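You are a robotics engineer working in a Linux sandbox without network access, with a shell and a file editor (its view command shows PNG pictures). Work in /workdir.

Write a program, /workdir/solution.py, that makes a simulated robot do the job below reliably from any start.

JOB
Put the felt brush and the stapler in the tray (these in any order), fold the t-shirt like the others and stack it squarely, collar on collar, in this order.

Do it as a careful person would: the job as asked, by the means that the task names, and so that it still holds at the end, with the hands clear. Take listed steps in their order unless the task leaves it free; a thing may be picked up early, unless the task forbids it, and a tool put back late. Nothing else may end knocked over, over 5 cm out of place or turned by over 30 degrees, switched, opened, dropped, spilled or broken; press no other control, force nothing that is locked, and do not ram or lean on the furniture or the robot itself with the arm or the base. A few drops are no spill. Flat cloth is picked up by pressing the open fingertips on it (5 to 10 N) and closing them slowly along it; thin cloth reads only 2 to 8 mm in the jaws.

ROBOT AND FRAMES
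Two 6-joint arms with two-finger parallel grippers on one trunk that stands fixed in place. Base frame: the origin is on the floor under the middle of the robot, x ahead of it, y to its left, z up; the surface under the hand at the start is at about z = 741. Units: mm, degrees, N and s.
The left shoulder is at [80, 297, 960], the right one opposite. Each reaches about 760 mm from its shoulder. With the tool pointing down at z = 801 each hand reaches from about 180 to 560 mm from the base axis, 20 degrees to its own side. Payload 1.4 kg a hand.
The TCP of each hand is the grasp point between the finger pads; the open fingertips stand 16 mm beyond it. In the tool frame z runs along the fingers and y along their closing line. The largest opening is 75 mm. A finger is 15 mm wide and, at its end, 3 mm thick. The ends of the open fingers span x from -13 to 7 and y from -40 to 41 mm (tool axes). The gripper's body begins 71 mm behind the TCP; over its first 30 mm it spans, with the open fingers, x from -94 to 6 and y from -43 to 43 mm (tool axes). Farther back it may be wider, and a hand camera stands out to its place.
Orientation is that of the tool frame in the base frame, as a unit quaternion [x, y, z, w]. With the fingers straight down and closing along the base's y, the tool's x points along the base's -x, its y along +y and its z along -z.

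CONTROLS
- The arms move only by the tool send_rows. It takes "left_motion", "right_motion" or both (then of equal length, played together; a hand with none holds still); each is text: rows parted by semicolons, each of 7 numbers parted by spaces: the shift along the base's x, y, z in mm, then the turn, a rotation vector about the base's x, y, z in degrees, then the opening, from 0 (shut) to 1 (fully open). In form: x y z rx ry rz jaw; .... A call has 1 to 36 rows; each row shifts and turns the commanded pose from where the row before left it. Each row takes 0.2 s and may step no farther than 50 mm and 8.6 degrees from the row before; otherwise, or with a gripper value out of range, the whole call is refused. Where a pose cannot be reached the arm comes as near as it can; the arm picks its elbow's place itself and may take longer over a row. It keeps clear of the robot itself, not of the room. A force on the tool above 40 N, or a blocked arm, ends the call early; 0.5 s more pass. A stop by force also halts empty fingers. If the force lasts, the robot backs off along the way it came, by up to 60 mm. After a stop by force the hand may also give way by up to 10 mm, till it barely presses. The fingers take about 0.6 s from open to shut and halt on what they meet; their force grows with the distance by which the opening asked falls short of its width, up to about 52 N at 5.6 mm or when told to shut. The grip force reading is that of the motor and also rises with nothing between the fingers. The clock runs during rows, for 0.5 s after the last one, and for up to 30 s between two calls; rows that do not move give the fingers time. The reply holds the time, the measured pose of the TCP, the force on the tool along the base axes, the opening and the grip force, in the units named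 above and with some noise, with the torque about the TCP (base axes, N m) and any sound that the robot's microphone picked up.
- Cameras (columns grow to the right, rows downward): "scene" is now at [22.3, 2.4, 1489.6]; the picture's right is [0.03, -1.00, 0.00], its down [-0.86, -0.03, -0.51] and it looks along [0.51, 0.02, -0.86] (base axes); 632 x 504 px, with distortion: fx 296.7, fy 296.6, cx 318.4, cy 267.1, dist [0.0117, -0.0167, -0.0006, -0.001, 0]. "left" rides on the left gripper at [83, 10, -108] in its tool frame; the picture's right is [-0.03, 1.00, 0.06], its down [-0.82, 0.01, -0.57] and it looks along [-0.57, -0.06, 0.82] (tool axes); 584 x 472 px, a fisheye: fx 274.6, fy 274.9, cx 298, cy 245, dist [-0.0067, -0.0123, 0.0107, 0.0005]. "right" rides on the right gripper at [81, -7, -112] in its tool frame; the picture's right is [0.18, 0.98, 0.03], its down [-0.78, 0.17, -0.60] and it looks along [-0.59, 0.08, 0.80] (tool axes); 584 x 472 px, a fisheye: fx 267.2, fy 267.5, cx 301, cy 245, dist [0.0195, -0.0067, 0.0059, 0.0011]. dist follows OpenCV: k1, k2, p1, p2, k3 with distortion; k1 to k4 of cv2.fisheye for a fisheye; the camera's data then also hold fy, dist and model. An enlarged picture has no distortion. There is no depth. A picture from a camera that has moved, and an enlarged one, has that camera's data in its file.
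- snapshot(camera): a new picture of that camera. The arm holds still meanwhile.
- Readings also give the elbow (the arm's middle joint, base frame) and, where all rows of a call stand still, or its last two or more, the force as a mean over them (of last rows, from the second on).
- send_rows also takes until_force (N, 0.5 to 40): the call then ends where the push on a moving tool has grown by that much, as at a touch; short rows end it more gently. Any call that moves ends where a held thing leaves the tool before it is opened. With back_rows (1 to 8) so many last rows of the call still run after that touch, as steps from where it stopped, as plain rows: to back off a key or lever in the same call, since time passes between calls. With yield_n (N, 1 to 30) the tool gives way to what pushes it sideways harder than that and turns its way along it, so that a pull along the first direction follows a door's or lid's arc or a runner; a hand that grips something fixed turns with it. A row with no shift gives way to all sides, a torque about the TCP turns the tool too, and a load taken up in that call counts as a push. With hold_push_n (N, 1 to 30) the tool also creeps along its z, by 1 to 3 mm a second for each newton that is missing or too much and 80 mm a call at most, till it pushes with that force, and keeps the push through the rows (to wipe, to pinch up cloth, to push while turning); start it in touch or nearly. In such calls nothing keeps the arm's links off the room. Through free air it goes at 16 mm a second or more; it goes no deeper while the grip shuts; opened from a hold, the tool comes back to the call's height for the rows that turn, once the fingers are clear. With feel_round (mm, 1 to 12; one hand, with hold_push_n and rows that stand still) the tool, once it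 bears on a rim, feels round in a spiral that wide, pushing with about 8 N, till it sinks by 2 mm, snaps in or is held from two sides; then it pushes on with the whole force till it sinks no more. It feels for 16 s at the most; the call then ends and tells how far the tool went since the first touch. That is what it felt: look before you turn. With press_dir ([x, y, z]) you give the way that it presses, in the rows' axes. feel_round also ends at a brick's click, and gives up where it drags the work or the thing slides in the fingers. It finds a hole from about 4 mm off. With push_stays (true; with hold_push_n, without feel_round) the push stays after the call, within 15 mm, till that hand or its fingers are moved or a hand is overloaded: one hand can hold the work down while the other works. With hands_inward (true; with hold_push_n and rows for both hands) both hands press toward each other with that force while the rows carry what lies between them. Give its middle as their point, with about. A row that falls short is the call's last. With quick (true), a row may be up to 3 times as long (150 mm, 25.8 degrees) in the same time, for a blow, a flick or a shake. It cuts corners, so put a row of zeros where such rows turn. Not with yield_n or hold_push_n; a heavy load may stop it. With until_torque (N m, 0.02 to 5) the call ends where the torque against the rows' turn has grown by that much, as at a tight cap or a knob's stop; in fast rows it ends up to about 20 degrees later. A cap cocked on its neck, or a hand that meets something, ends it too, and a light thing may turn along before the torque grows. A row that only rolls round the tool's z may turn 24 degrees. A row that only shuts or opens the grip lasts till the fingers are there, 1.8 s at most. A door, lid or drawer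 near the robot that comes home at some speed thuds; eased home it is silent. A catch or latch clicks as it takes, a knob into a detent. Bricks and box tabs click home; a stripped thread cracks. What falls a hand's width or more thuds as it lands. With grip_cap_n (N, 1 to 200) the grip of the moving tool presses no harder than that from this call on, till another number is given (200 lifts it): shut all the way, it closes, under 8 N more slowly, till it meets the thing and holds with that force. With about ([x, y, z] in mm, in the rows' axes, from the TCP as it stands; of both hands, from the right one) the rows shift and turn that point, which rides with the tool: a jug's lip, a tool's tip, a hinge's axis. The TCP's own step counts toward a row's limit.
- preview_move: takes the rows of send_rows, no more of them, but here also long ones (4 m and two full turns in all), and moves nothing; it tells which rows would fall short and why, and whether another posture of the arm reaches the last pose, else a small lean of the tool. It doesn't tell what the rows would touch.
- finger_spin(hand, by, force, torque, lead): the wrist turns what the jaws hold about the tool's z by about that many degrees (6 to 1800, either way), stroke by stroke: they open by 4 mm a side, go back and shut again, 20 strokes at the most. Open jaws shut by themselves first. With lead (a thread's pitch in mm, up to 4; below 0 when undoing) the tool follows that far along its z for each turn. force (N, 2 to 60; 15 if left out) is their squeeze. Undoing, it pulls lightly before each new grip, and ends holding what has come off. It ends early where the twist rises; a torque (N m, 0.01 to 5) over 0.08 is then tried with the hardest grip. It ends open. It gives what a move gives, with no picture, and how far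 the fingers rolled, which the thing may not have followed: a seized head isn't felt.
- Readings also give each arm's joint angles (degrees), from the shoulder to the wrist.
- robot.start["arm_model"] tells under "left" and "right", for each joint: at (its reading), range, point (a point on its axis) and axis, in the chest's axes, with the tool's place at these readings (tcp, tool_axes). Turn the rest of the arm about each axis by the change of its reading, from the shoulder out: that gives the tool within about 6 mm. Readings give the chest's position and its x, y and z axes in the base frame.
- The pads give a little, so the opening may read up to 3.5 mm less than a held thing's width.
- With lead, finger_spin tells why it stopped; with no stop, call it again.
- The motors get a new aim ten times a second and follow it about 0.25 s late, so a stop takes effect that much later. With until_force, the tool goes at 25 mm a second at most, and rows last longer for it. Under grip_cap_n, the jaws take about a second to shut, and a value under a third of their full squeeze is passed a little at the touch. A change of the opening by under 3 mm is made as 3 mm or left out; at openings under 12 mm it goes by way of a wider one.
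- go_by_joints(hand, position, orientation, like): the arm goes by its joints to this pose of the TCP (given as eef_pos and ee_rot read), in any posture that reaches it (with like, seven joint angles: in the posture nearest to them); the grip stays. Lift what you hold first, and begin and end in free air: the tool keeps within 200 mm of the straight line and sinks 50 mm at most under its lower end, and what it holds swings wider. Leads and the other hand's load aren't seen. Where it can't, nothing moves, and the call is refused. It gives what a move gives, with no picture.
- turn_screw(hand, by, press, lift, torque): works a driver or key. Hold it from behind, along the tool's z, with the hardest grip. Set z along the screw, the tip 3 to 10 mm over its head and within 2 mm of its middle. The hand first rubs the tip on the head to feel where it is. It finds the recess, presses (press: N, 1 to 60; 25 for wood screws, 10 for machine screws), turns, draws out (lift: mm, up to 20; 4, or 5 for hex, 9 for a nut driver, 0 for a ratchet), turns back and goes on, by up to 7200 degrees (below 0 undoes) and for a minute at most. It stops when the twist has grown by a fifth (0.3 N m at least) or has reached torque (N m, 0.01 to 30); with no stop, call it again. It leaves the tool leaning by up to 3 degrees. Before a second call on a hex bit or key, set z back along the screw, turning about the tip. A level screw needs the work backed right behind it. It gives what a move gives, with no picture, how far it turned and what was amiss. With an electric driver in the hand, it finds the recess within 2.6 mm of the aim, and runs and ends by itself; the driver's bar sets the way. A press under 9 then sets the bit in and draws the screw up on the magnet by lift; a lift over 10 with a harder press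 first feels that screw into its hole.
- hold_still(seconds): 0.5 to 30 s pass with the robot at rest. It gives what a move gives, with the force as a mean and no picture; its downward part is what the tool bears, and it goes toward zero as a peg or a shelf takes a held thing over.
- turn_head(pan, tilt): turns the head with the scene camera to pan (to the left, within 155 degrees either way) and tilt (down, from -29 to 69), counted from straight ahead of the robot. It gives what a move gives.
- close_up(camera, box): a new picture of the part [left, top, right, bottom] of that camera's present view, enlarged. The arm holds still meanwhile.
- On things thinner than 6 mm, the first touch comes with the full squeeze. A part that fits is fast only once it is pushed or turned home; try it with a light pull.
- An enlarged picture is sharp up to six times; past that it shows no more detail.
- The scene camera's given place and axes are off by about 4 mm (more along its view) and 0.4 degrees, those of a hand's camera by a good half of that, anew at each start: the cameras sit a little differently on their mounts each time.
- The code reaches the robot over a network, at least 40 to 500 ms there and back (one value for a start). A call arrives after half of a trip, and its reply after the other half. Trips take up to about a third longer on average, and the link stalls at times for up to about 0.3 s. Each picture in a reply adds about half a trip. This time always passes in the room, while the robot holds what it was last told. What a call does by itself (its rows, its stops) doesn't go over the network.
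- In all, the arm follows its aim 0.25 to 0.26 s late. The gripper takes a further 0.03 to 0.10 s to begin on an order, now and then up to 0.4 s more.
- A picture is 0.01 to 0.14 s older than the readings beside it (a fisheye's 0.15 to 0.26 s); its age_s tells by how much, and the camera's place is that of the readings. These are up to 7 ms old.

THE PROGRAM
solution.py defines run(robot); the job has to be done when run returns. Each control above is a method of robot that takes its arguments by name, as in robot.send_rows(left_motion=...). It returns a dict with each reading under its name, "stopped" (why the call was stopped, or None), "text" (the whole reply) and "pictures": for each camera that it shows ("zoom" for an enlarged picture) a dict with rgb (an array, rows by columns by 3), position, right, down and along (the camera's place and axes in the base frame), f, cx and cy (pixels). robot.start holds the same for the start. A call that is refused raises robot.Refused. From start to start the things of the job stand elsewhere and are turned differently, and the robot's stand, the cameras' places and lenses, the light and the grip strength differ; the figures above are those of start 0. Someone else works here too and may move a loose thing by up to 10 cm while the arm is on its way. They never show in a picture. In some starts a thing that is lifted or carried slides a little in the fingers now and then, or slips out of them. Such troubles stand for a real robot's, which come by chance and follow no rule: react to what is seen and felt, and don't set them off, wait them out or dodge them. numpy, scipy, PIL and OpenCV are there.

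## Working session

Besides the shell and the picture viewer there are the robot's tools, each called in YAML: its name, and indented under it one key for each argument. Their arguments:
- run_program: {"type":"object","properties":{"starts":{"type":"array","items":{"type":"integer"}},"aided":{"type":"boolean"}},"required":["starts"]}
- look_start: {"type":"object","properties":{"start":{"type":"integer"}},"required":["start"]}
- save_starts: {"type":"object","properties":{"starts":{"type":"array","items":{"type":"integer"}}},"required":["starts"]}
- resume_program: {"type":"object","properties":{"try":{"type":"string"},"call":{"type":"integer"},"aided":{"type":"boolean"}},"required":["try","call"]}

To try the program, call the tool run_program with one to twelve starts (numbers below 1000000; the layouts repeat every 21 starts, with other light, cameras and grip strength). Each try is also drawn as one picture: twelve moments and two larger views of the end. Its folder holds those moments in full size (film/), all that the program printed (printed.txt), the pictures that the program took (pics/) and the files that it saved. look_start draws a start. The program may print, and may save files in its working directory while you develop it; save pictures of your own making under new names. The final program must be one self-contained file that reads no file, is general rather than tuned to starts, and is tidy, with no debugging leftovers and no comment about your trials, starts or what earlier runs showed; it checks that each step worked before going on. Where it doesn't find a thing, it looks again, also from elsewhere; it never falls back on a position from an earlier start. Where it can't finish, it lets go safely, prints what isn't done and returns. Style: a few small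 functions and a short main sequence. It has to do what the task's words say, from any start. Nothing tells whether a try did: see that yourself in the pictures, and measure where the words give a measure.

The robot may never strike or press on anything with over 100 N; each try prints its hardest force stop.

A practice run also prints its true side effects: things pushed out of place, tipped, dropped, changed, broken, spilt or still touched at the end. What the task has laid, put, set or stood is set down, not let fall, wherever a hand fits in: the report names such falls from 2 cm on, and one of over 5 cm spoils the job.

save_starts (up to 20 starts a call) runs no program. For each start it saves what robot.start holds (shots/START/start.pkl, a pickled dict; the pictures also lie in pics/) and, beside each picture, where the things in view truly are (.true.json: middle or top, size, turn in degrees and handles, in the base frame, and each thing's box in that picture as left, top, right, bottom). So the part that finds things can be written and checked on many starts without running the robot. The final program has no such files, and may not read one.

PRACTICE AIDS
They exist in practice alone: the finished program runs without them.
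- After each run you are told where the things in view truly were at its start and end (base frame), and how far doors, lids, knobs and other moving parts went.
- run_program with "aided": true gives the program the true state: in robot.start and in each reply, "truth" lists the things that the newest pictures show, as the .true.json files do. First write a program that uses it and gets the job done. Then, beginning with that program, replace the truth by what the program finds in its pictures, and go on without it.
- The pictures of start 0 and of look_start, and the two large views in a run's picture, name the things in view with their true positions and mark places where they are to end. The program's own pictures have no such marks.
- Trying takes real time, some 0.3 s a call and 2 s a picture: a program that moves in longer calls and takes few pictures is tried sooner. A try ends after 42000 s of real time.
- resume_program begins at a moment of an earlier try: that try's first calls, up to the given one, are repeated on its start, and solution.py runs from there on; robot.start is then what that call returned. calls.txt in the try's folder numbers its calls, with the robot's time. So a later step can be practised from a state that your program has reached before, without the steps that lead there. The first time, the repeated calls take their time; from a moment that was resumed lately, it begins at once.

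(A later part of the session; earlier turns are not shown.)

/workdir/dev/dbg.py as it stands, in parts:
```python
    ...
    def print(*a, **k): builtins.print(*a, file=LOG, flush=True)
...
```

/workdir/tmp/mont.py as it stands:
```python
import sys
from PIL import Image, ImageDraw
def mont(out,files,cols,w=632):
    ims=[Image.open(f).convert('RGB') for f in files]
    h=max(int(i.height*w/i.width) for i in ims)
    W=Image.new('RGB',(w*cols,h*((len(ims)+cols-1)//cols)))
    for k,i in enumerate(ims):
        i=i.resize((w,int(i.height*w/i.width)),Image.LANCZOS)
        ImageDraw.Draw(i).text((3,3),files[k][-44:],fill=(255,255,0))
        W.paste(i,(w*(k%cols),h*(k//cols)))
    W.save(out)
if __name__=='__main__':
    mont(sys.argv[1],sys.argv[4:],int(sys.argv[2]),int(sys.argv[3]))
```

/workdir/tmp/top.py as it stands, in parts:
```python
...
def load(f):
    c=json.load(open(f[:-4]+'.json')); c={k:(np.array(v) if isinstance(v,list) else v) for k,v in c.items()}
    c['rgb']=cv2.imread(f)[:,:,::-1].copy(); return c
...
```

View /workdir/tmp/a.png

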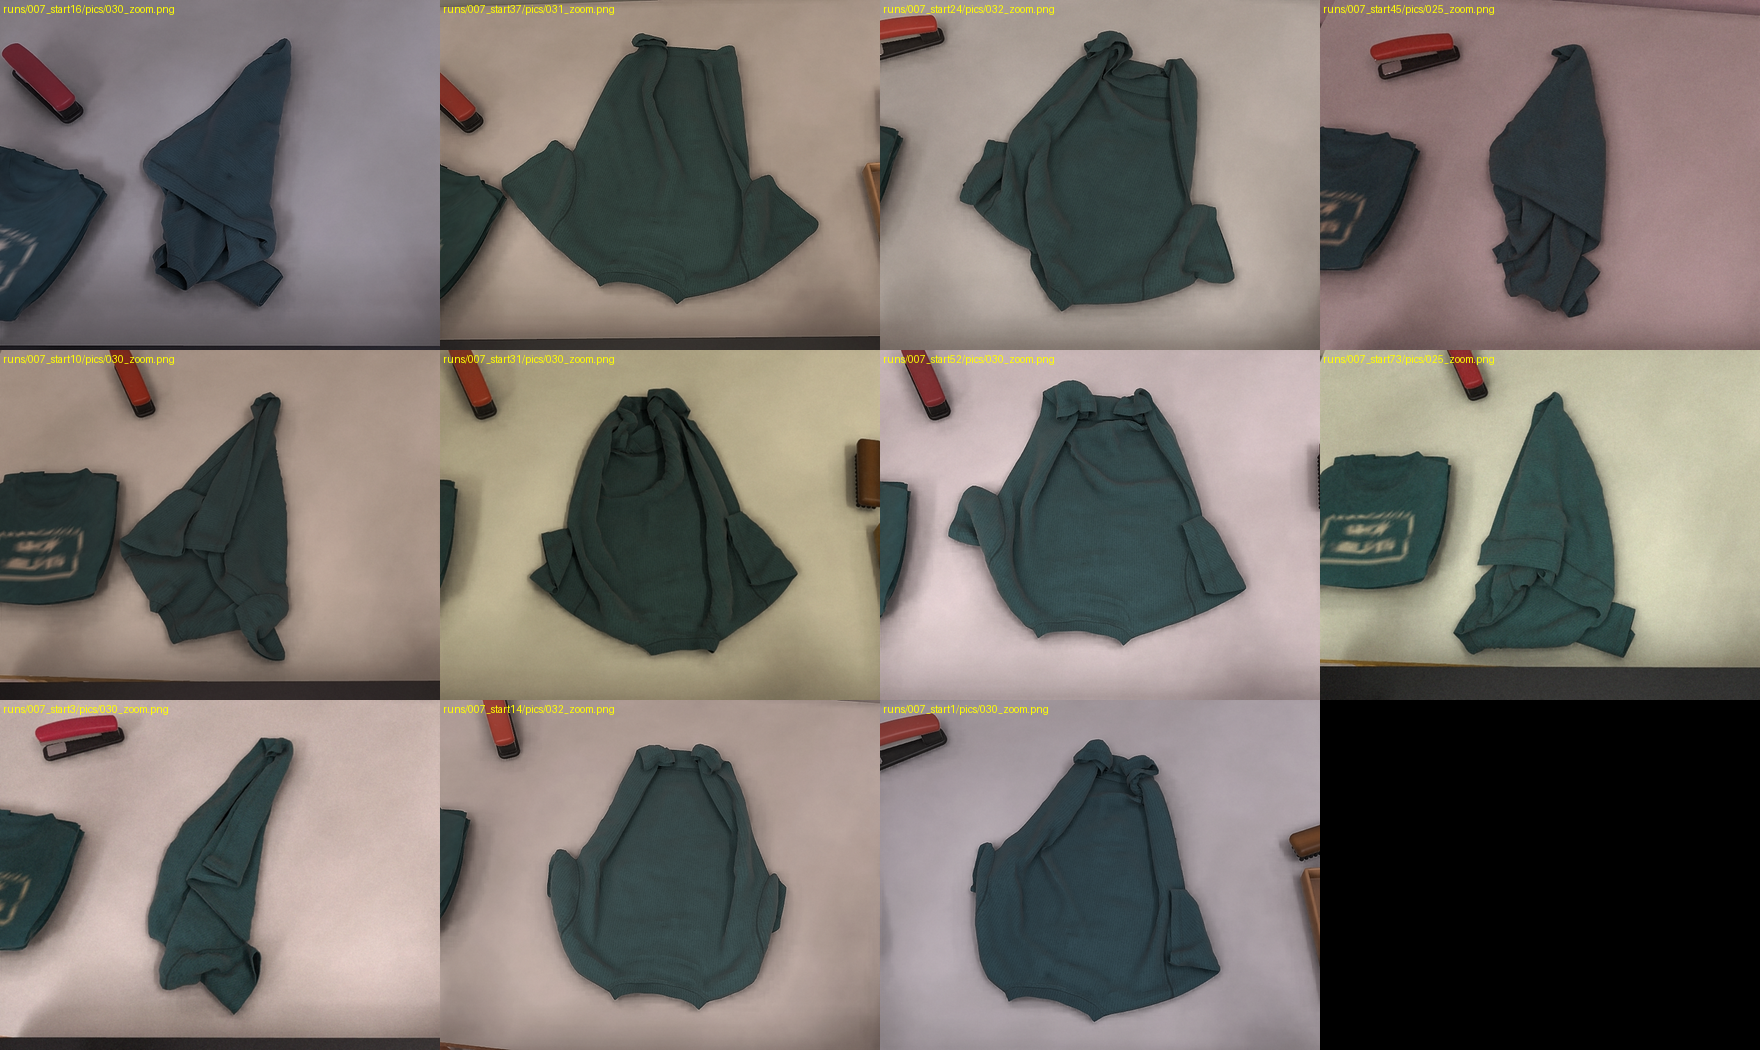

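View /workdir/tmp/b.png

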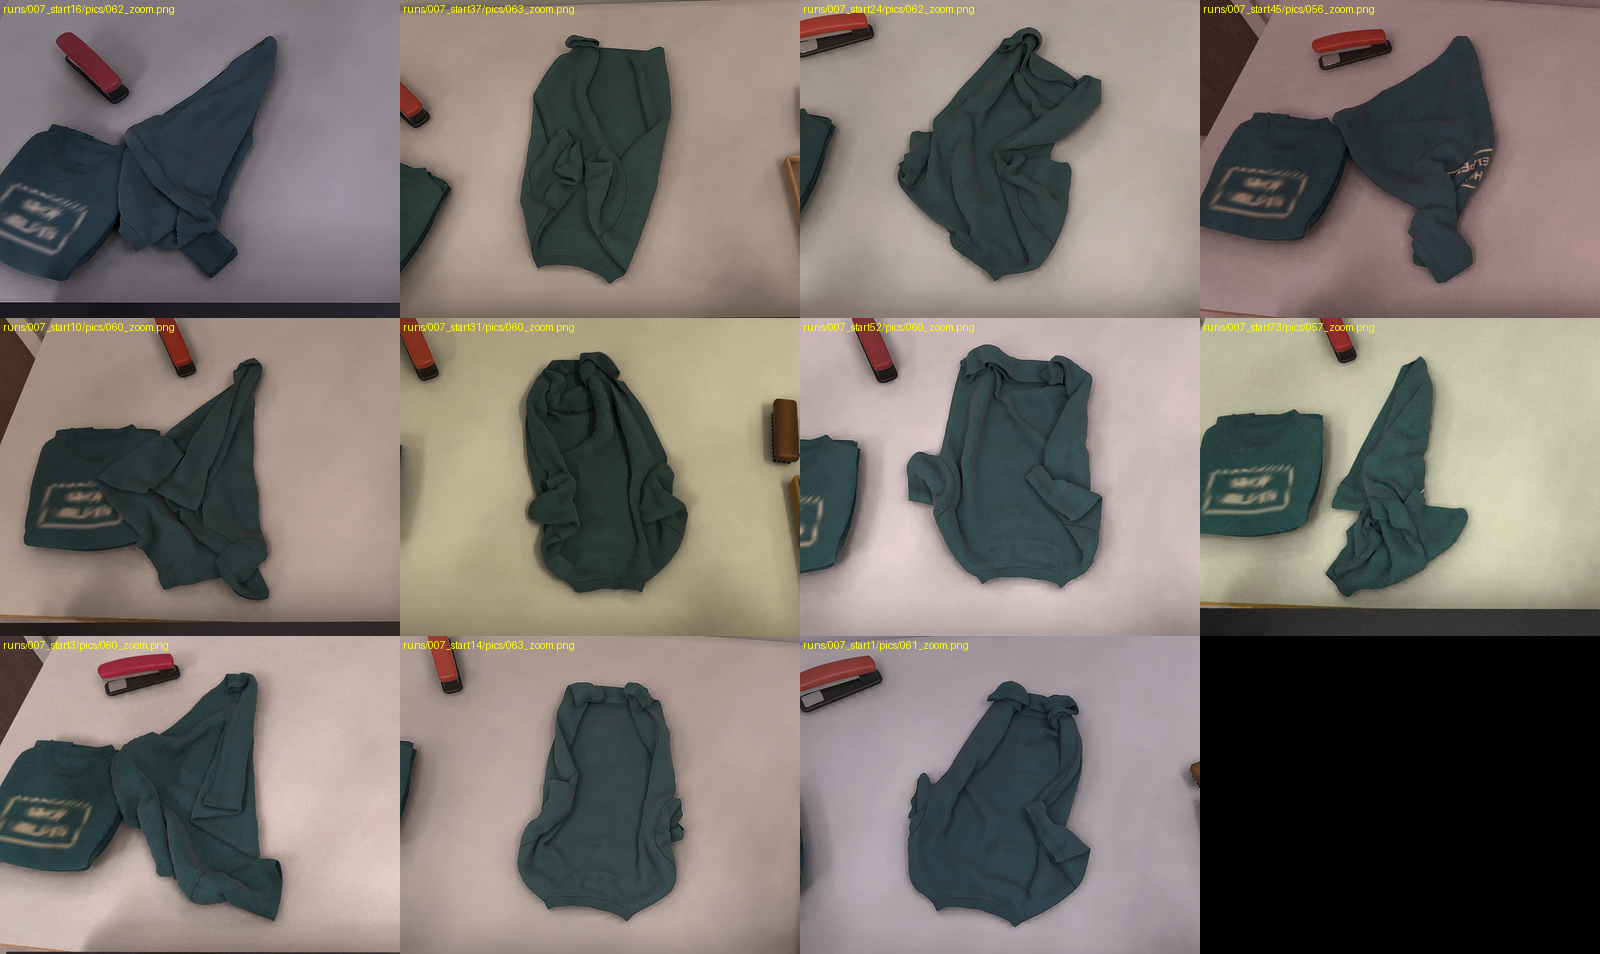

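```bash
cd /workdir; for s in 16 45 10 73 3 37; do echo == $s; sed -n 3,16p runs/007_start$s/log.txt | grep -v '^##' | cut -c1-260; done
```

```text
== 16
pose left [222. 189.] -43 cost 7.95054194950257
pose right [ 234. -139.] 47 cost 3.4505419495025706
t9.6 r7 n20  | l [226 184 774] tilt15 F[1 0 1] w41.0 g0 | r [ 240 -136  774] tilt5 F[-1  0  2] w41.0 g0 
t10.7 r19 n2  | l [224 186 754] tilt16 F[-1  0  6] w41.0 g0 | r [ 236 -136  753] tilt6 F[-1 -4  7] w41.0 g0 
t11.9 r43 n3 hold_,press | l [224 186 754] tilt16 F[-1  0  7] w41.0 g0 | r [ 236 -136  752] tilt6 F[ 1 -1  8] w41.0 g0 
t15.8 r104 n9  | l [221 184 753] tilt16 F[ 0 -3  9] w2.0 g58 | r [ 233 -134  752] tilt7 F[0 1 8] w0.0 g45 
t16.9 r117 n2  | l [224 186 772] tilt16 F[ 0 -2 -2] w2.0 g58 | r [ 233 -137  772] tilt7 F[ 1  1 -2] w0.0 g44 
t21.6 r180 n18  | l [ 197  196 1236] tilt55 F[1 1 1] w2.0 g58 | r [ 179 -113 1240] tilt51 F[ 2 -1  4] w0.0 g44 
t26.6 r319 n21  | l [682 158 780] tilt37 F[-11   2   1] w2.0 g58 | r [ 659 -146  778] tilt33 F[-13  -4   1] w0.0 g44 
t29.3 r421 n9  | l [673  51 780] tilt44 F[-12   6   2] w2.0 g58 
t30.3 r458 n1  | l [673  51 780] tilt44 F[-3  1  1] w33.9 g0 
== 45
pose left [233. 236.] -51 cost 2.7222595199458626
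pose right [198. -90.] 39 cost 14.722259519945862
t11.2 r8 n21  | l [235 236 787] tilt3 F[-1  1  2] w41.0 g0 | r [205 -87 782] tilt27 F[1 2 2] w41.0 g0 
t12.5 r21 n2  | l [235 236 768] tilt3 F[ 0  0 14] w41.0 g0 ERR[1 1 8] | r [202 -88 770] tilt28 F[-2 -2  6] w41.0 g0 ERR[-2 -2 12] 
t13.9 r53 n3 hold_,press | l [234 236 768] tilt3 F[ 0  0 12] w41.0 g0 | r [202 -88 770] tilt28 F[1 0 8] w41.0 g0 
t17.5 r121 n9  | l [231 233 768] tilt3 F[-2 -1 16] w3.0 g51 | r [198 -86 770] tilt29 F[0 1 8] w0.0 g39 
t18.8 r143 n2  | l [232 234 789] tilt3 F[ 0  0 -1] w2.9 g51 | r [202 -84 782] tilt28 F[ 0  1 -3] w0.0 g40 
t24.4 r247 n18  | l [ 205  237 1246] tilt58 F[1 3 0] w2.9 g51 | r [ 169  -74 1249] tilt51 F[ 1 -2 -2] w0.0 g39 
t30.4 r455 n21  | l [695 162 791] tilt39 F[ 3  0 -1] w2.9 g51 | r [ 645 -142  790] tilt30 F[ 5  2 -1] w0.0 g39 
t32.3 r530 n1  | l [696 162 793] tilt39 F[-2  0  0] w33.9 g0 | r [ 646 -142  789] tilt30 F[1 1 0] w33.9 g0 
t34.1 r586 n3  | l [679 164 854] tilt40 F[0 2 0] w33.9 g0 | r [ 632 -147  850] tilt30 F[12  4  0] w33.9 g0 
== 10
pose left [249. 165.] -47 cost 0.40274133182397237
pose right [ 238. -166.] 43 cost 3.4027413318239725
t9.3 r7 n20  | l [251 163 778] tilt0 F[0 0 2] w34.1 g0 | r [ 241 -162  778] tilt6 F[ 0 -1  3] w34.1 g0 
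t10.5 r26 n2  | l [250 164 758] tilt0 F[ 0  0 10] w34.1 g0 ERR[ 0 -1  6] | r [ 238 -164  758] tilt6 F[-2 -2 10] w34.1 g0 ERR[0 1 6] 
t11.7 r51 n3 hold_,press | l [250 165 758] tilt0 F[-1  1 10] w34.1 g0 | r [ 239 -164  758] tilt6 F[0 1 9] w34.1 g0 
t19.4 r186 n9  | l [248 162 757] tilt1 F[-1 -2 12] w2.1 g18 | r [ 236 -162  758] tilt7 F[-1  0 12] w0.0 g3 
t20.4 r201 n2  | l [247 165 777] tilt1 F[-1  1 -2] w2.1 g18 | r [ 235 -166  777] tilt7 F[ 0  2 -2] w0.0 g0 
t24.8 r309 n18  | l [ 182  152 1242] tilt54 F[0 0 3] w2.1 g18 | r [ 190 -164 1244] tilt56 F[ 2 -2  3] w0.0 g0 
t29.6 r481 n21  | l [674 152 782] tilt36 F[-5  1  0] w2.1 g18 | r [ 680 -156  786] tilt38 F[-11  -3   1] w0.0 g0 
t32.1 r609 n9  | l [676  49 786] tilt46 F[-5  2  1] w2.1 g17 ERR[4 4 5] 
t33.1 r661 n1  | l [678  47 785] tilt46 F[11 -6 -2] w34.1 g0 
== 73
pose left [255. 161.] -72 cost 0.40274133182397237
pose right [ 244. -163.] 68 cost 0.40274133182397237
t11.2 r8 n24  | l [258 162 778] tilt0 F[ 0 -1  1] w41.1 g0 | r [ 247 -164  777] tilt0 F[ 0 -1  2] w41.1 g0 
t12.4 r20 n2  | l [256 161 758] tilt0 F[1 0 8] w41.1 g0 | r [ 244 -164  758] tilt0 F[0 0 8] w41.1 g0 
t13.8 r49 n3 hold_,press | l [256 161 758] tilt0 F[-1  0 10] w40.8 g0 | r [ 245 -164  758] tilt0 F[ 0 -2  8] w40.8 g0 
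t17.4 r109 n9  | l [253 160 757] tilt1 F[-1 -1 11] w1.8 g51 | r [ 241 -163  757] tilt1 F[-2 -2 11] w0.0 g37 
t18.6 r124 n2  | l [253 160 777] tilt0 F[ 0  0 -2] w1.8 g51 | r [ 242 -163  779] tilt0 F[ 0  0 -2] w0.0 g37 
t24.2 r203 n20  | l [ 166  149 1235] tilt53 F[ 2  1 -5] w1.8 g51 | r [ 173 -163 1240] tilt56 F[ 2 -2  2] w0.0 g38 
t29.5 r365 n21  | l [654 148 782] tilt31 F[-12   3   0] w1.8 g51 | r [ 657 -154  777] tilt31 F[-11  -3   1] w0.0 g38 
t31.1 r420 n1  | l [657 148 783] tilt32 F[-1  1 -1] w33.9 g0 | r [ 657 -155  776] tilt31 F[-4 -1  0] w33.9 g0 
t32.5 r451 n3  | l [643 153 847] tilt32 F[-1  0 -1] w33.9 g0 | r [ 644 -158  841] tilt32 F[7 2 0] w33.9 g0 
== 3
pose left [233. 236.] -51 cost 2.7222595199458626
pose right [198. -90.] 39 cost 14.722259519945862
t9.4 r7 n21  | l [235 234 782] tilt3 F[0 0 2] w41.0 g0 | r [206 -88 784] tilt26 F[-3 -3  2] w41.0 g0 
t10.3 r24 n2  | l [236 235 768] tilt3 F[ 1 -1 14] w41.0 g0 ERR[2 0 9] | r [204 -88 770] tilt28 F[ 0 -2  7] w40.8 g0 ERR[ 0 -2 12] 
t11.5 r52 n3 hold_,press | l [236 235 769] tilt3 F[1 0 9] w41.0 g0 | r [204 -88 770] tilt29 F[ 1 -1  7] w40.8 g0 
t24.9 r392 n9  | l [233 233 768] tilt3 F[-2 -2 15] w3.0 g52 | r [198 -86 769] tilt30 F[3 3 8] w0.0 g36 
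t25.9 r447 n2  | l [233 233 789] tilt3 F[-2  1 -1] w3.0 g51 | r [204 -85 782] tilt28 F[ 1  2 -1] w0.0 g36 
t30.5 r673 n19  | l [ 197  236 1246] tilt61 F[ 1  2 -1] w3.0 g51 | r [ 159  -71 1247] tilt51 F[3 0 5] w0.0 g36 
t35.5 r832 n21  | l [685 163 794] tilt38 F[0 0 0] w3.0 g51 ERR[ 2 -2  6] | r [ 635 -138  792] tilt28 F[-9 -3  1] w0.0 g37 
t38.1 r892 n9  | l [664  66 788] tilt41 F[-13   5   2] w3.0 g51 ERR[ 2  6 -1] 
t39.0 r912 n1  | l [665  64 789] tilt41 F[-10   3   1] w34.0 g0 
== 37
pose left [216. 190.] -88 cost 0.42685175250045404
pose right [ 228. -141.] 92 cost 0.42685175250045404
t11.3 r8 n27  | l [217 189 773] tilt0 F[-1  0  2] w38.1 g0 | r [ 230 -136  776] tilt0 F[0 1 3] w38.1 g0 ERR[2 5 3] 
t12.4 r32 n2  | l [216 191 754] tilt0 F[-1 -1  8] w37.9 g0 | r [ 228 -141  754] tilt0 F[-1  1  8] w37.9 g0 
t13.7 r56 n3 hold_,press | l [216 191 754] tilt0 F[-4  0 10] w37.8 g0 | r [ 228 -141  754] tilt0 F[-1  1  7] w37.9 g0 
t22.2 r157 n9  | l [223 191 754] tilt2 F[ 0  0 11] w4.2 g20 | r [ 235 -140  753] tilt2 F[ 0  0 10] w1.8 g28 
t23.2 r174 n2  | l [216 193 777] tilt0 F[ 0  0 -2] w3.8 g19 | r [ 229 -142  774] tilt1 F[ 0  1 -1] w1.8 g28 
t29.1 r365 n23  | l [ 194  204 1243] tilt57 F[-1 -2  1] w4.0 g19 | r [ 174 -124 1245] tilt53 F[ 1 -1  4] w1.8 g29 
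t34.3 r537 n21  | l [688 163 780] tilt39 F[-13   2   2] w3.8 g19 | r [ 666 -152  779] tilt34 F[-12  -3   2] w1.8 g29 
t37.1 r659 n9  | l [682  56 780] tilt46 F[-1  0  1] w3.8 g19 ERR[5 4 2] 
t38.2 r706 n1  | l [682  55 776] tilt46 F[0 0 0] w33.9 g0 
```

View /workdir/tmp/c.png

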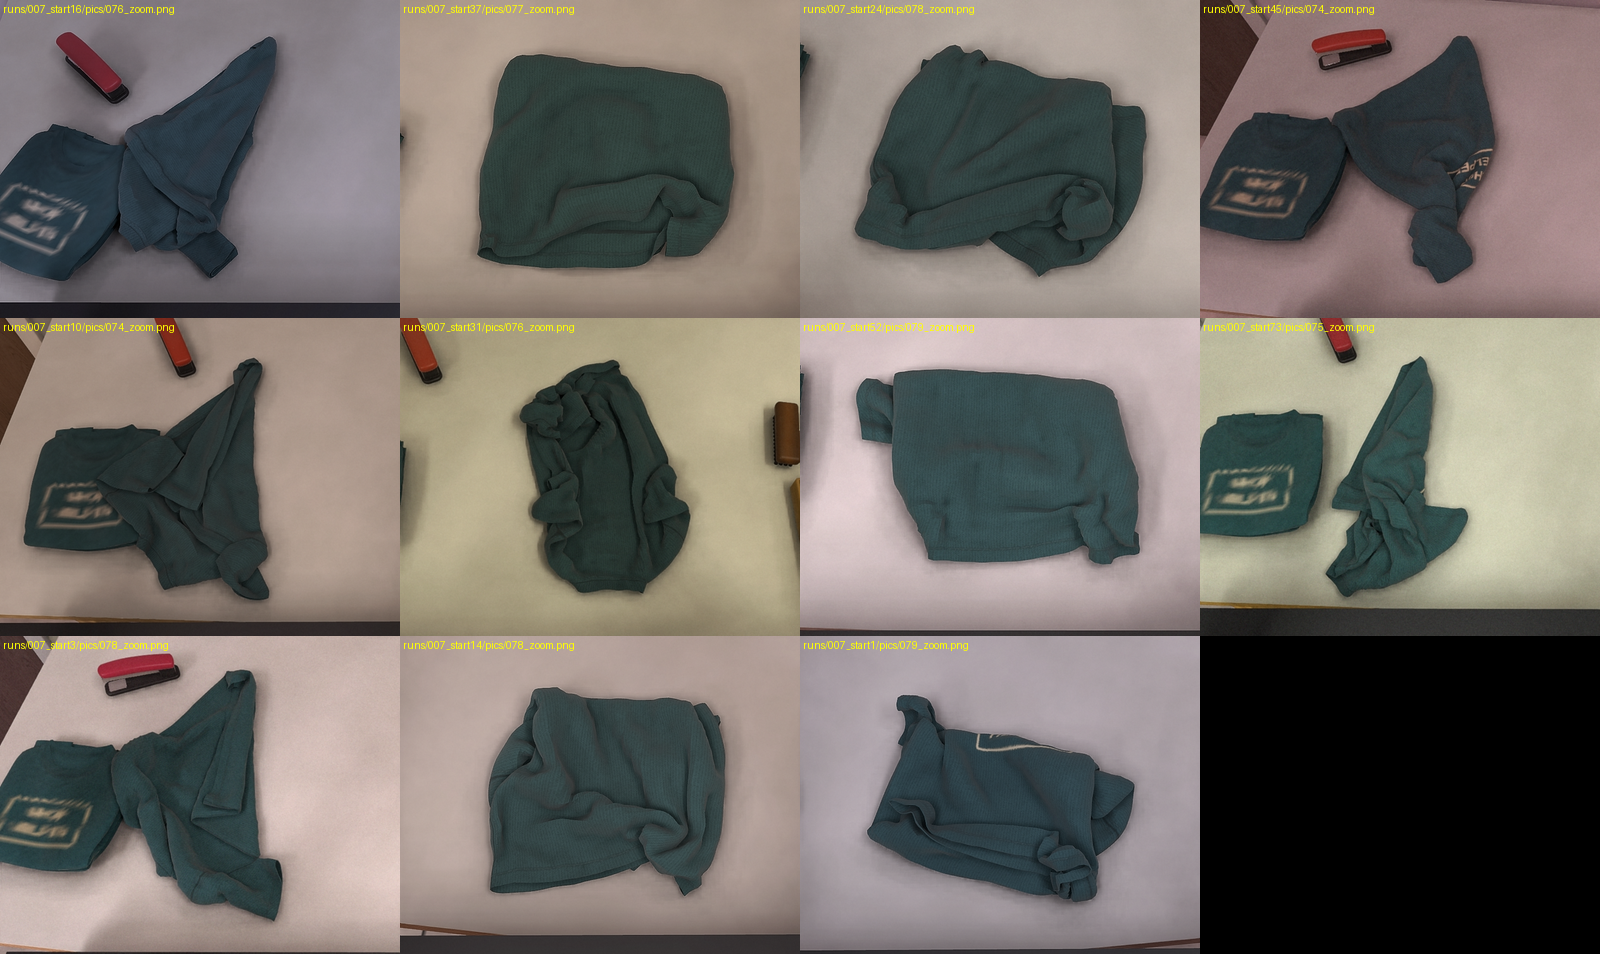

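View /workdir/tmp/d.png

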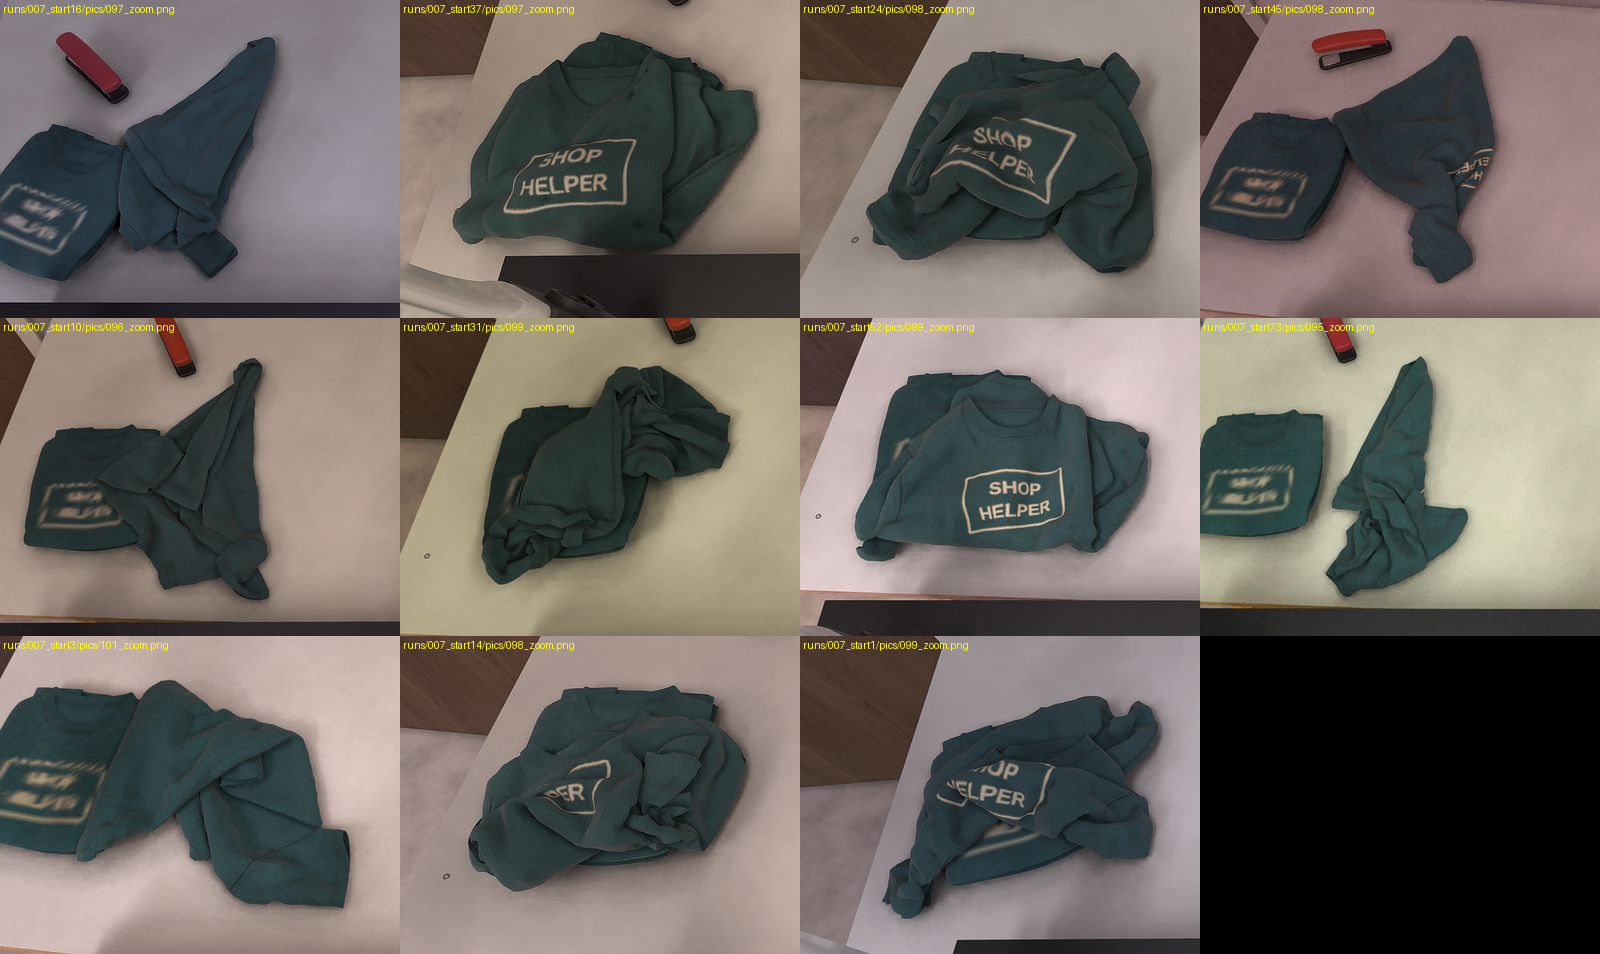

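```bash
cd /workdir
cat > tmp/corn.py <<'E'
import json,numpy as np
for s in range(21):
    T=json.load(open(f'shots/{s}/pics/000_scene.true.json'))
    T=T if isinstance(T,list) else T['things'] if 'things' in T else T
    p=max([t for t in T if t['name']=='folded t-shirt' and 'centre' in t],key=lambda t:t['centre'][2])
    sh=[t for t in T if t['name']=='t-shirt'][0]
    tr=[t for t in T if t['name']=='tray'][0]
    b=np.radians(p['yaw']+90); e=np.array([np.cos(b),np.sin(b)]); n=np.array([-e[1],e[0]]); c=np.array(p['centre'][:2])
    C={k:c+a*e+v*n for k,(a,v) in dict(nr=(-105,-92),fr=(100,-92),nl=(-105,92),fl=(100,92)).items()}
    print(s,c.round(),round(np.degrees(b)),'R',{k:int(np.linalg.norm(q-[60,-300])) for k,q in C.items()},'L',{k:int(np.linalg.norm(q-[60,300])) for k,q in C.items()},'nr',C['nr'].round(),'neck',np.round(sh['neck'][:2]),'tray',np.round(tr['centre'][:2]))
print(p);print(sh)
E
python3 tmp/corn.py
python3 tmp/mont.py tmp/a.png 4 400 runs/007_start24/pics/098_zoom.png runs/007_start24/pics/110_zoom.png runs/007_start52/pics/{099,114,126}_zoom.png $(ls runs/007_start37/pics/*scene.png | tail -3)
```

```text
Traceback (most recent call last):
  File "/workdir/tmp/corn.py", line 10, in <module>
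    print(s,c.round(),round(np.degrees(b)),'R',{k:int(np.linalg.norm(q-[60,-300])) for k,q in C.items()},'L',{k:int(np.linalg.norm(q-[60,300])) for k,q in C.items()},'nr',C['nr'].round(),'neck',np.round(sh['neck'][:2]),'tray',np.round(tr['centre'][:2]))
                                                                                                                                                                                                                                           ~~^^^^^^^^^^
KeyError: 'centre'
```

View /workdir/tmp/a.png

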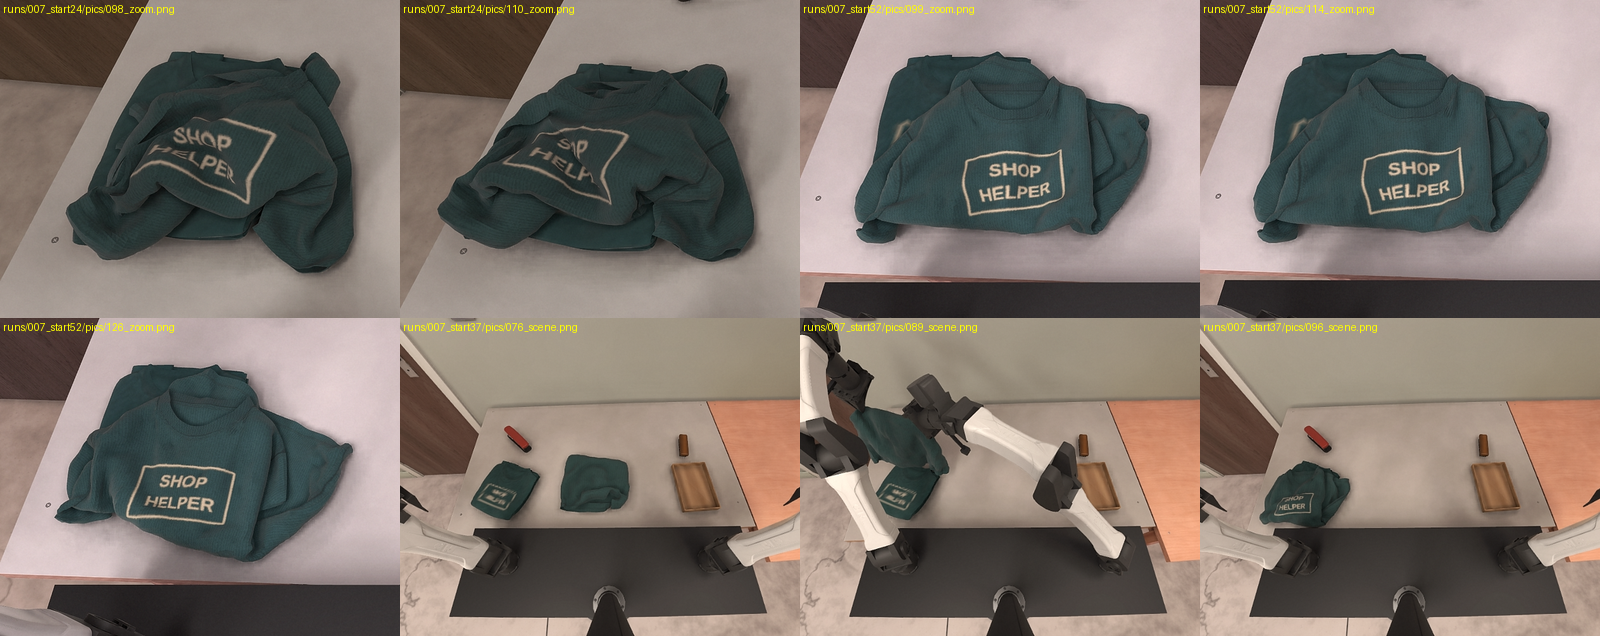

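```bash
cd /workdir; sed -i "s/,'tray',np.round(tr\['centre'\]\[:2\]))/)/" tmp/corn.py; python3 tmp/corn.py; python3 tmp/mont.py tmp/a.png 5 400 $(for s in $(seq 0 19); do echo shots/$s/pics/000_scene.png; done)
```

```text
0 [331. 526.] 5 R {'nr': 745, 'fr': 833, 'nl': 922, 'fl': 994} L {'nr': 214, 'fr': 404, 'nl': 346, 'fl': 487} nr [234. 425.] neck [663. 110.]
1 [382. 477.] 22 R {'nr': 701, 'fr': 856, 'nl': 844, 'fl': 976} L {'nr': 264, 'fr': 467, 'nl': 293, 'fl': 484} nr [319. 352.] neck [711.  88.]
2 [333. 468.] 8 R {'nr': 686, 'fr': 790, 'nl': 858, 'fl': 944} L {'nr': 192, 'fr': 395, 'nl': 290, 'fl': 451} nr [242. 362.] neck [694. 130.]
3 [426. 479.] -7 R {'nr': 743, 'fr': 813, 'nl': 924, 'fl': 981} L {'nr': 269, 'fr': 460, 'nl': 393, 'fl': 541} nr [311. 400.] neck [679.  23.]
4 [416. 357.] 8 R {'nr': 611, 'fr': 745, 'nl': 771, 'fl': 881} L {'nr': 269, 'fr': 468, 'nl': 273, 'fl': 470} nr [325. 251.] neck [538. -72.]
5 [370. 466.] 11 R {'nr': 693, 'fr': 814, 'nl': 857, 'fl': 958} L {'nr': 231, 'fr': 436, 'nl': 302, 'fl': 477} nr [284. 356.] neck [704.  79.]
6 [405. 501.] -3 R {'nr': 752, 'fr': 830, 'nl': 931, 'fl': 995} L {'nr': 261, 'fr': 452, 'nl': 386, 'fl': 533} nr [295. 415.] neck [660.  87.]
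7 [327. 517.] 12 R {'nr': 728, 'fr': 840, 'nl': 896, 'fl': 990} L {'nr': 211, 'fr': 411, 'nl': 319, 'fl': 476} nr [243. 405.] neck [652. 122.]
8 [354. 572.] -5 R {'nr': 810, 'fr': 862, 'nl': 992, 'fl': 1035} L {'nr': 262, 'fr': 422, 'nl': 421, 'fl': 535} nr [241. 490.] neck [686. 119.]
9 [398. 513.] 20 R {'nr': 741, 'fr': 890, 'nl': 888, 'fl': 1015} L {'nr': 285, 'fr': 490, 'nl': 335, 'fl': 521} nr [331. 391.] neck [696. 117.]
10 [414. 384.] 3 R {'nr': 639, 'fr': 753, 'nl': 808, 'fl': 900} L {'nr': 254, 'fr': 458, 'nl': 297, 'fl': 484} nr [314. 287.] neck [713. -17.]
11 [406. 369.] -20 R {'nr': 655, 'fr': 683, 'nl': 839, 'fl': 861} L {'nr': 216, 'fr': 411, 'nl': 338, 'fl': 486} nr [276. 318.] neck [701. -58.]
12 [370. 547.] -3 R {'nr': 786, 'fr': 852, 'nl': 967, 'fl': 1021} L {'nr': 256, 'fr': 431, 'nl': 403, 'fl': 532} nr [260. 461.] neck [665. 126.]
13 [417. 454.] -7 R {'nr': 717, 'fr': 788, 'nl': 897, 'fl': 955} L {'nr': 253, 'fr': 447, 'nl': 369, 'fl': 522} nr [302. 375.] neck [669.   9.]Traceback (most recent call last):
  File "/workdir/tmp/corn.py", line 5, in <module>
    p=max([t for t in T if t['name']=='folded t-shirt' and 'centre' in t],key=lambda t:t['centre'][2])
ValueError: max() iterable argument is empty
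```

View /workdir/tmp/a.png

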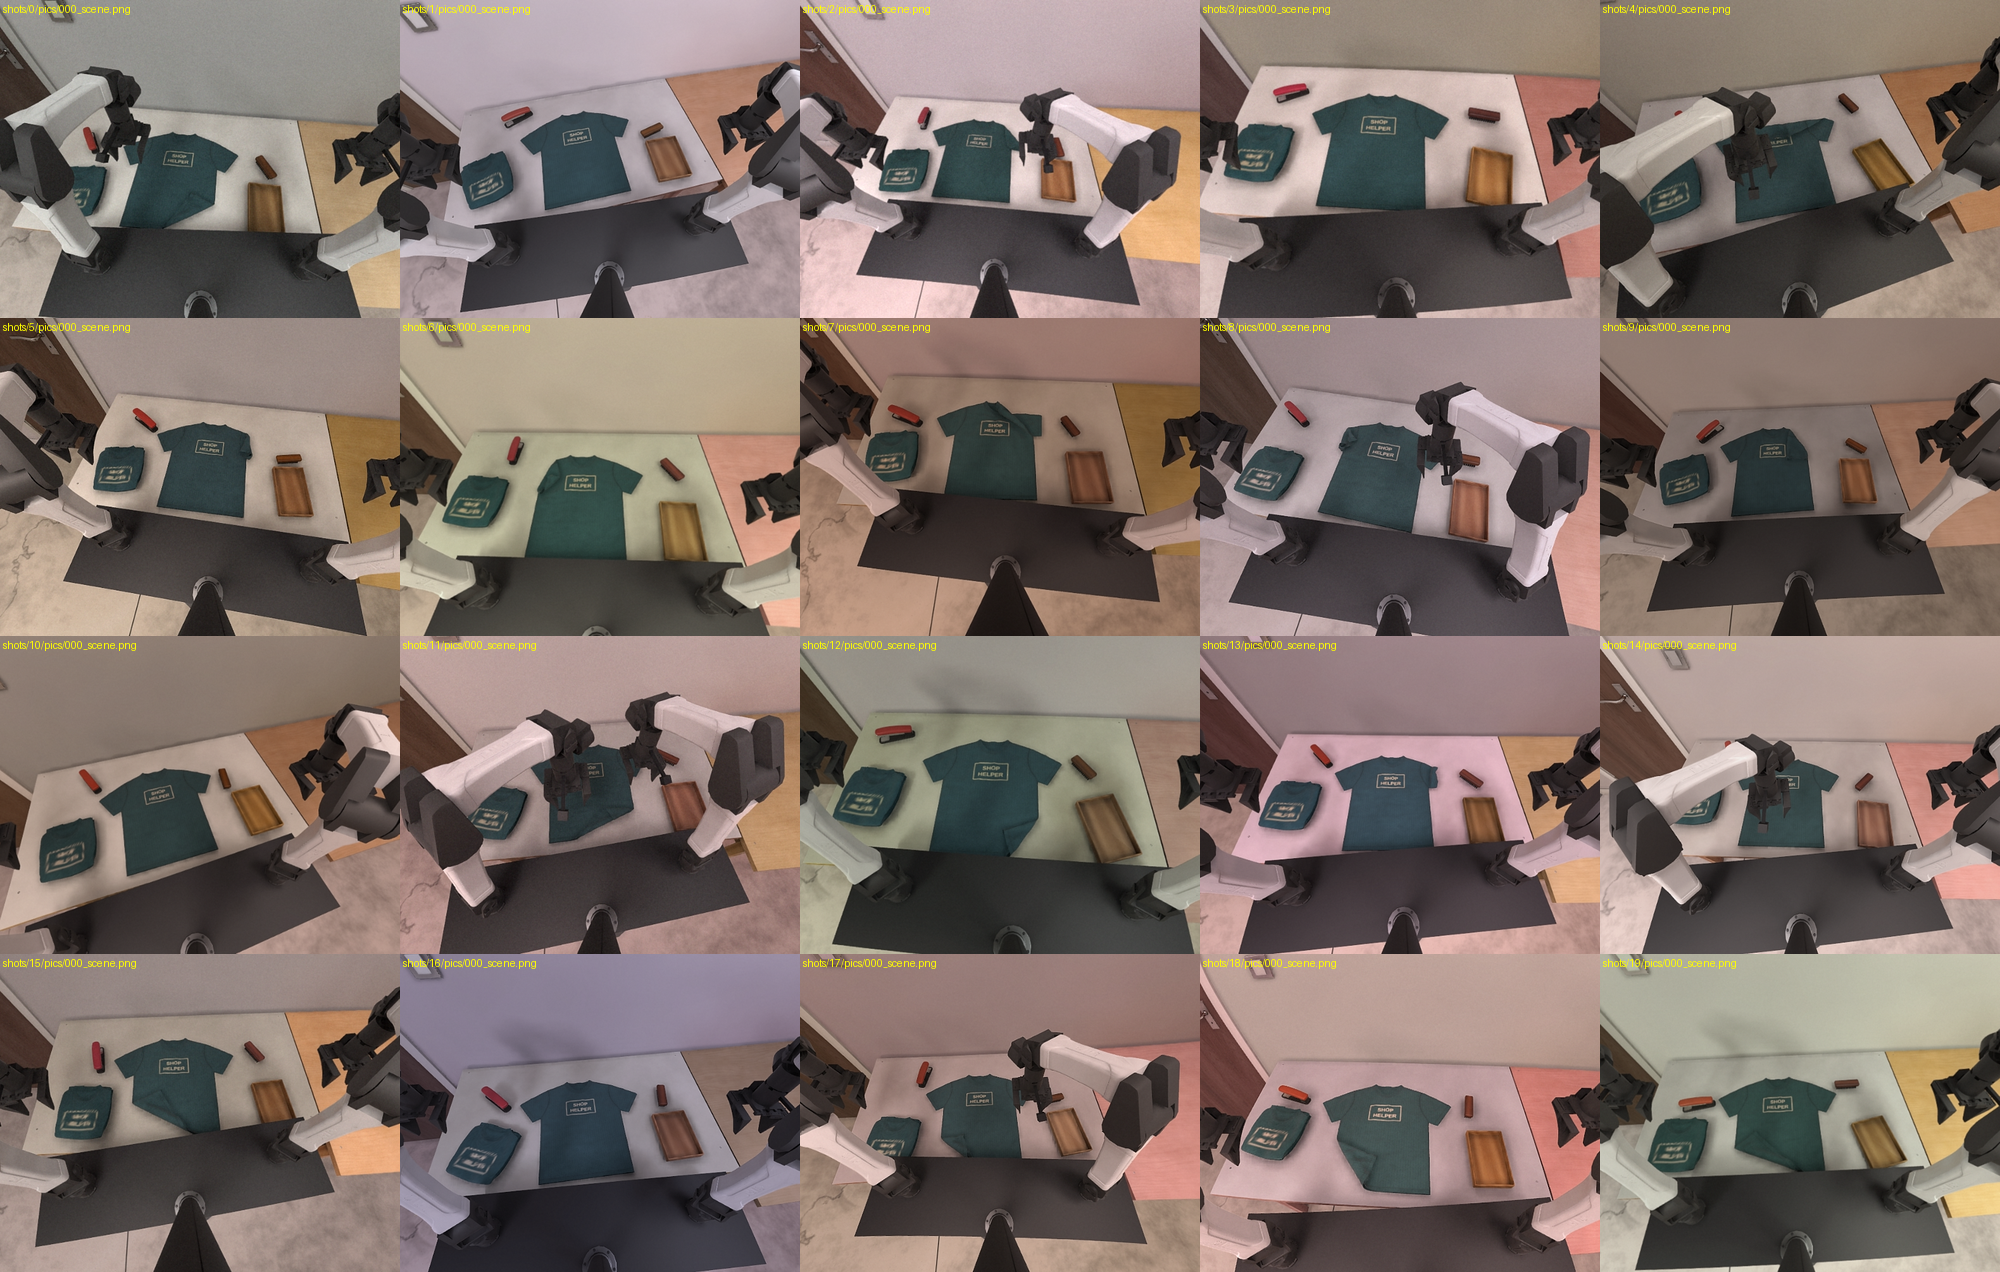

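```bash
cd /workdir
grep -h -v '^##\|^pose' runs/00[4-7]*/log.txt | sed -E 's/^.*g[0-9]+( ERR\[[^]]*\])? ?//' | sed -E 's/[0-9.]+/N/g' | sort | uniq -c | sort -rn | head -20; grep -n "left the\|slip" runs/00[4-7]*/log.txt | cut -c1-230 | head -30; cat dev/fake.py; python3 - <<'E'
import json
T=json.load(open('shots/0/pics/000_scene.true.json'))
for t in (T if isinstance(T,list) else T['things']): print(t)
E
```

```text
    891 
    116 UNREACHABLE right [N N N]
     35 , the hardest at N N
     18 right hand : row N (row N: the arm is stretched; short by N mm and N degrees)
      9 UNREACHABLE right [N N  N]
      8 UNREACHABLE right [ N  N N]
      4 left hand : row N (row N: the arm would meet the other arm; short by N mm and N degrees)
      3 right hand : row N (row N: the arm is stretched; short by N mm and N degrees) , the hardest at N N
      3 UNREACHABLE right [N N N ]
      3 UNREACHABLE right [N  N N]
      2 stopped in row N (left hand): the held thing left the tool; the commanded pose is now the measured one
      2 right hand : row N (row N: the arm is stretched; short by N mm and N degrees) 
      2 left hand : row N (row N: the arm would meet the other arm; short by N mm and N degrees) right hand : row N (row N: the arm would meet the other arm; short by N mm and N degrees)
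      2 UNREACHABLE right [N         -N N        ]
      1 the right forearm leant on something, up to N N stopped in row N (left hand): the held thing left the tool; the commanded pose is now the measured one
      1 stopped in row N (right hand): the held thing left the tool; the commanded pose is now the measured one
      1 right hand : row N (row N: the arm would meet the other arm; short by N mm and N degrees) , the hardest at N N
      1 right hand : row N (row N: the arm would meet the other arm; short by N mm and N degrees) 
      1 right hand : row N (row N: the arm would meet the other arm; short by N mm and N degrees)
      1 right hand : row N (row N: the arm is stretched; short by N mm and N degrees) , the hardest at N N stopped in row N (right hand): the force on the tool passed its limit at N N (the readings are 
runs/006_start10/log.txt:61:t99.2 r1449 n9  | l [266  76 761] tilt1 F[1 1 1] w15.6 g0 | r [266 -76 760] tilt4 F[-2 -2  3] w17.7 g0 the right forearm leant on something, up to 4 N stopped in row 5 (left hand): the held thing left t
runs/006_start14/log.txt:59:t116.5 r1724 n9  | l [272 126 757] tilt2 F[0 0 1] w6.0 g1 | r [256 -16 761] tilt8 F[0 0 1] w6.0 g3 stopped in row 7 (right hand): the held thing left the tool; the commanded pose is now the measured one
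runs/006_start14/log.txt:72:t146.0 r2170 n9  | l [522  24 768] tilt11 F[ 3 -2  0] w8.8 g1 stopped in row 7 (left hand): the held thing left the tool; the commanded pose is now the measured one
runs/007_start16/log.txt:29:t55.5 r755 n9  | l [400 185 760] tilt1 F[ 0 -1  1] w8.6 g2 stopped in row 6 (left hand): the held thing left the tool; the commanded pose is now the measured one
"""Kinematic stand-in for the robot: catches crashes and unreachable rows before a real try."""
import sys, pickle, json, importlib.util, numpy as np
from scipy.spatial.transform import Rotation as Rot
class Fake:
    class Refused(Exception): pass
    def __init__(s, n):
        s.start = pickle.load(open(f'/workdir/shots/{n}/start.pkl', 'rb'))
        s.start['truth'] = json.load(open(f'/workdir/shots/{n}/pics/000_scene.true.json'))['things']
        s.st = dict(s.start); s.st['text'] = ''
    def turn_head(s, **k): return dict(s.st)
    def snapshot(s, **k): return dict(s.st)
    def close_up(s, **k): return dict(s.st)
    def send_rows(s, left_motion=None, right_motion=None, **k):
        for h, m in (('left', left_motion), ('right', right_motion)):
            if not m: continue
            R = np.array([[float(v) for v in r.split()] for r in m.split(';')])
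            assert len(R) <= 36 and np.linalg.norm(R[:, :3], axis=1).max() <= 50 and np.linalg.norm(R[:, 3:6], axis=1).max() <= 8.6
            q = Rot.from_quat(s.st[h + '_ee_rot'])
            for r in R: q = Rot.from_rotvec(r[3:6], degrees=True) * q
            s.st[h + '_ee_rot'] = q.as_quat(); s.st[h + '_eef_pos'] = s.st[h + '_eef_pos'] + R[:, :3].sum(0); s.st[h + '_width'] = max(4, R[-1, 6] * 75)
        s.st['t'] += .2 * len(R) + .7
        return dict(s.st)
spec = importlib.util.spec_from_file_location('sol', '/workdir/solution.py'); sol = importlib.util.module_from_spec(spec); spec.loader.exec_module(sol)
for n in sys.argv[1:]:
    print('=====', n); sol.START = int(n); sol.run(Fake(int(n) % 21))
{'name': 'felt brush', 'centre': [469.0, -278.0, 758.0], 'size': [123.0, 39.0, 35.0], 'yaw': 26.0, 'tilt': 0, 'foot_top_z': [741.0, 776.0], 'box': [403, 245, 438, 285]}
{'name': 'tray', 'top': [276.0, -249.0, 746.0], 'size': [121.0, 199.0], 'yaw': 84.0}
{'name': 'stapler', 'centre': [596.0, 554.0, 756.0], 'size': [144.0, 36.0, 31.0], 'yaw': -151.0, 'tilt': 0, 'foot_top_z': [741.0, 772.0], 'box': [144, 209, 158, 244]}
{'name': 't-shirt', 'centre': [444.0, 127.0, 744.0], 'corners': [[192.0, 322.0, 743.0], [293.0, -47.0, 745.0], [592.0, -94.0, 742.0], [575.0, 398.0, 744.0]], 'top_z': 765.0, 'own_corners': [[192.0, 322.0, 743.0], [333.0, 53.0, 763.0], [549.0, -156.0, 743.0], [585.0, 391.0, 743.0]], 'lies_open': 0.98, 'neck': [663.0, 110.0, 743.0], 'box': [188, 208, 377, 363]}
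{'name': 'tray', 'centre': [276.0, -249.0, 756.0], 'size': [135.0, 213.0, 30.0], 'yaw': -96.0, 'tilt': 0, 'foot_top_z': [741.0, 771.0], 'box': [390, 289, 451, 369]}
{'name': 'folded t-shirt', 'centre': [331.0, 526.0, 772.0], 'size': [215.0, 244.0, 21.0], 'yaw': -85.0, 'tilt': 0, 'foot_top_z': [762.0, 782.0], 'box': [110, 262, 167, 342]}
{'name': 'folded t-shirt', 'centre': [343.0, 537.0, 751.0], 'size': [215.0, 244.0, 21.0], 'yaw': -88.0, 'tilt': 0, 'foot_top_z': [739.0, 763.0], 'box': [133, 268, 169, 344]}
{'name': 'stapler arm', 'centre': [595.0, 553.0, 780.0], 'handles': [[630.0, 573.0, 795.0]], 'moves': 'turns', 'axis': [-0.49, 0.87, 0.0], 'pivot': [547.0, 527.0, 764.0], 'now': -0.0, 'shut_open': [0.0, 9.0], 'box': [131, 201, 153, 238]}
```

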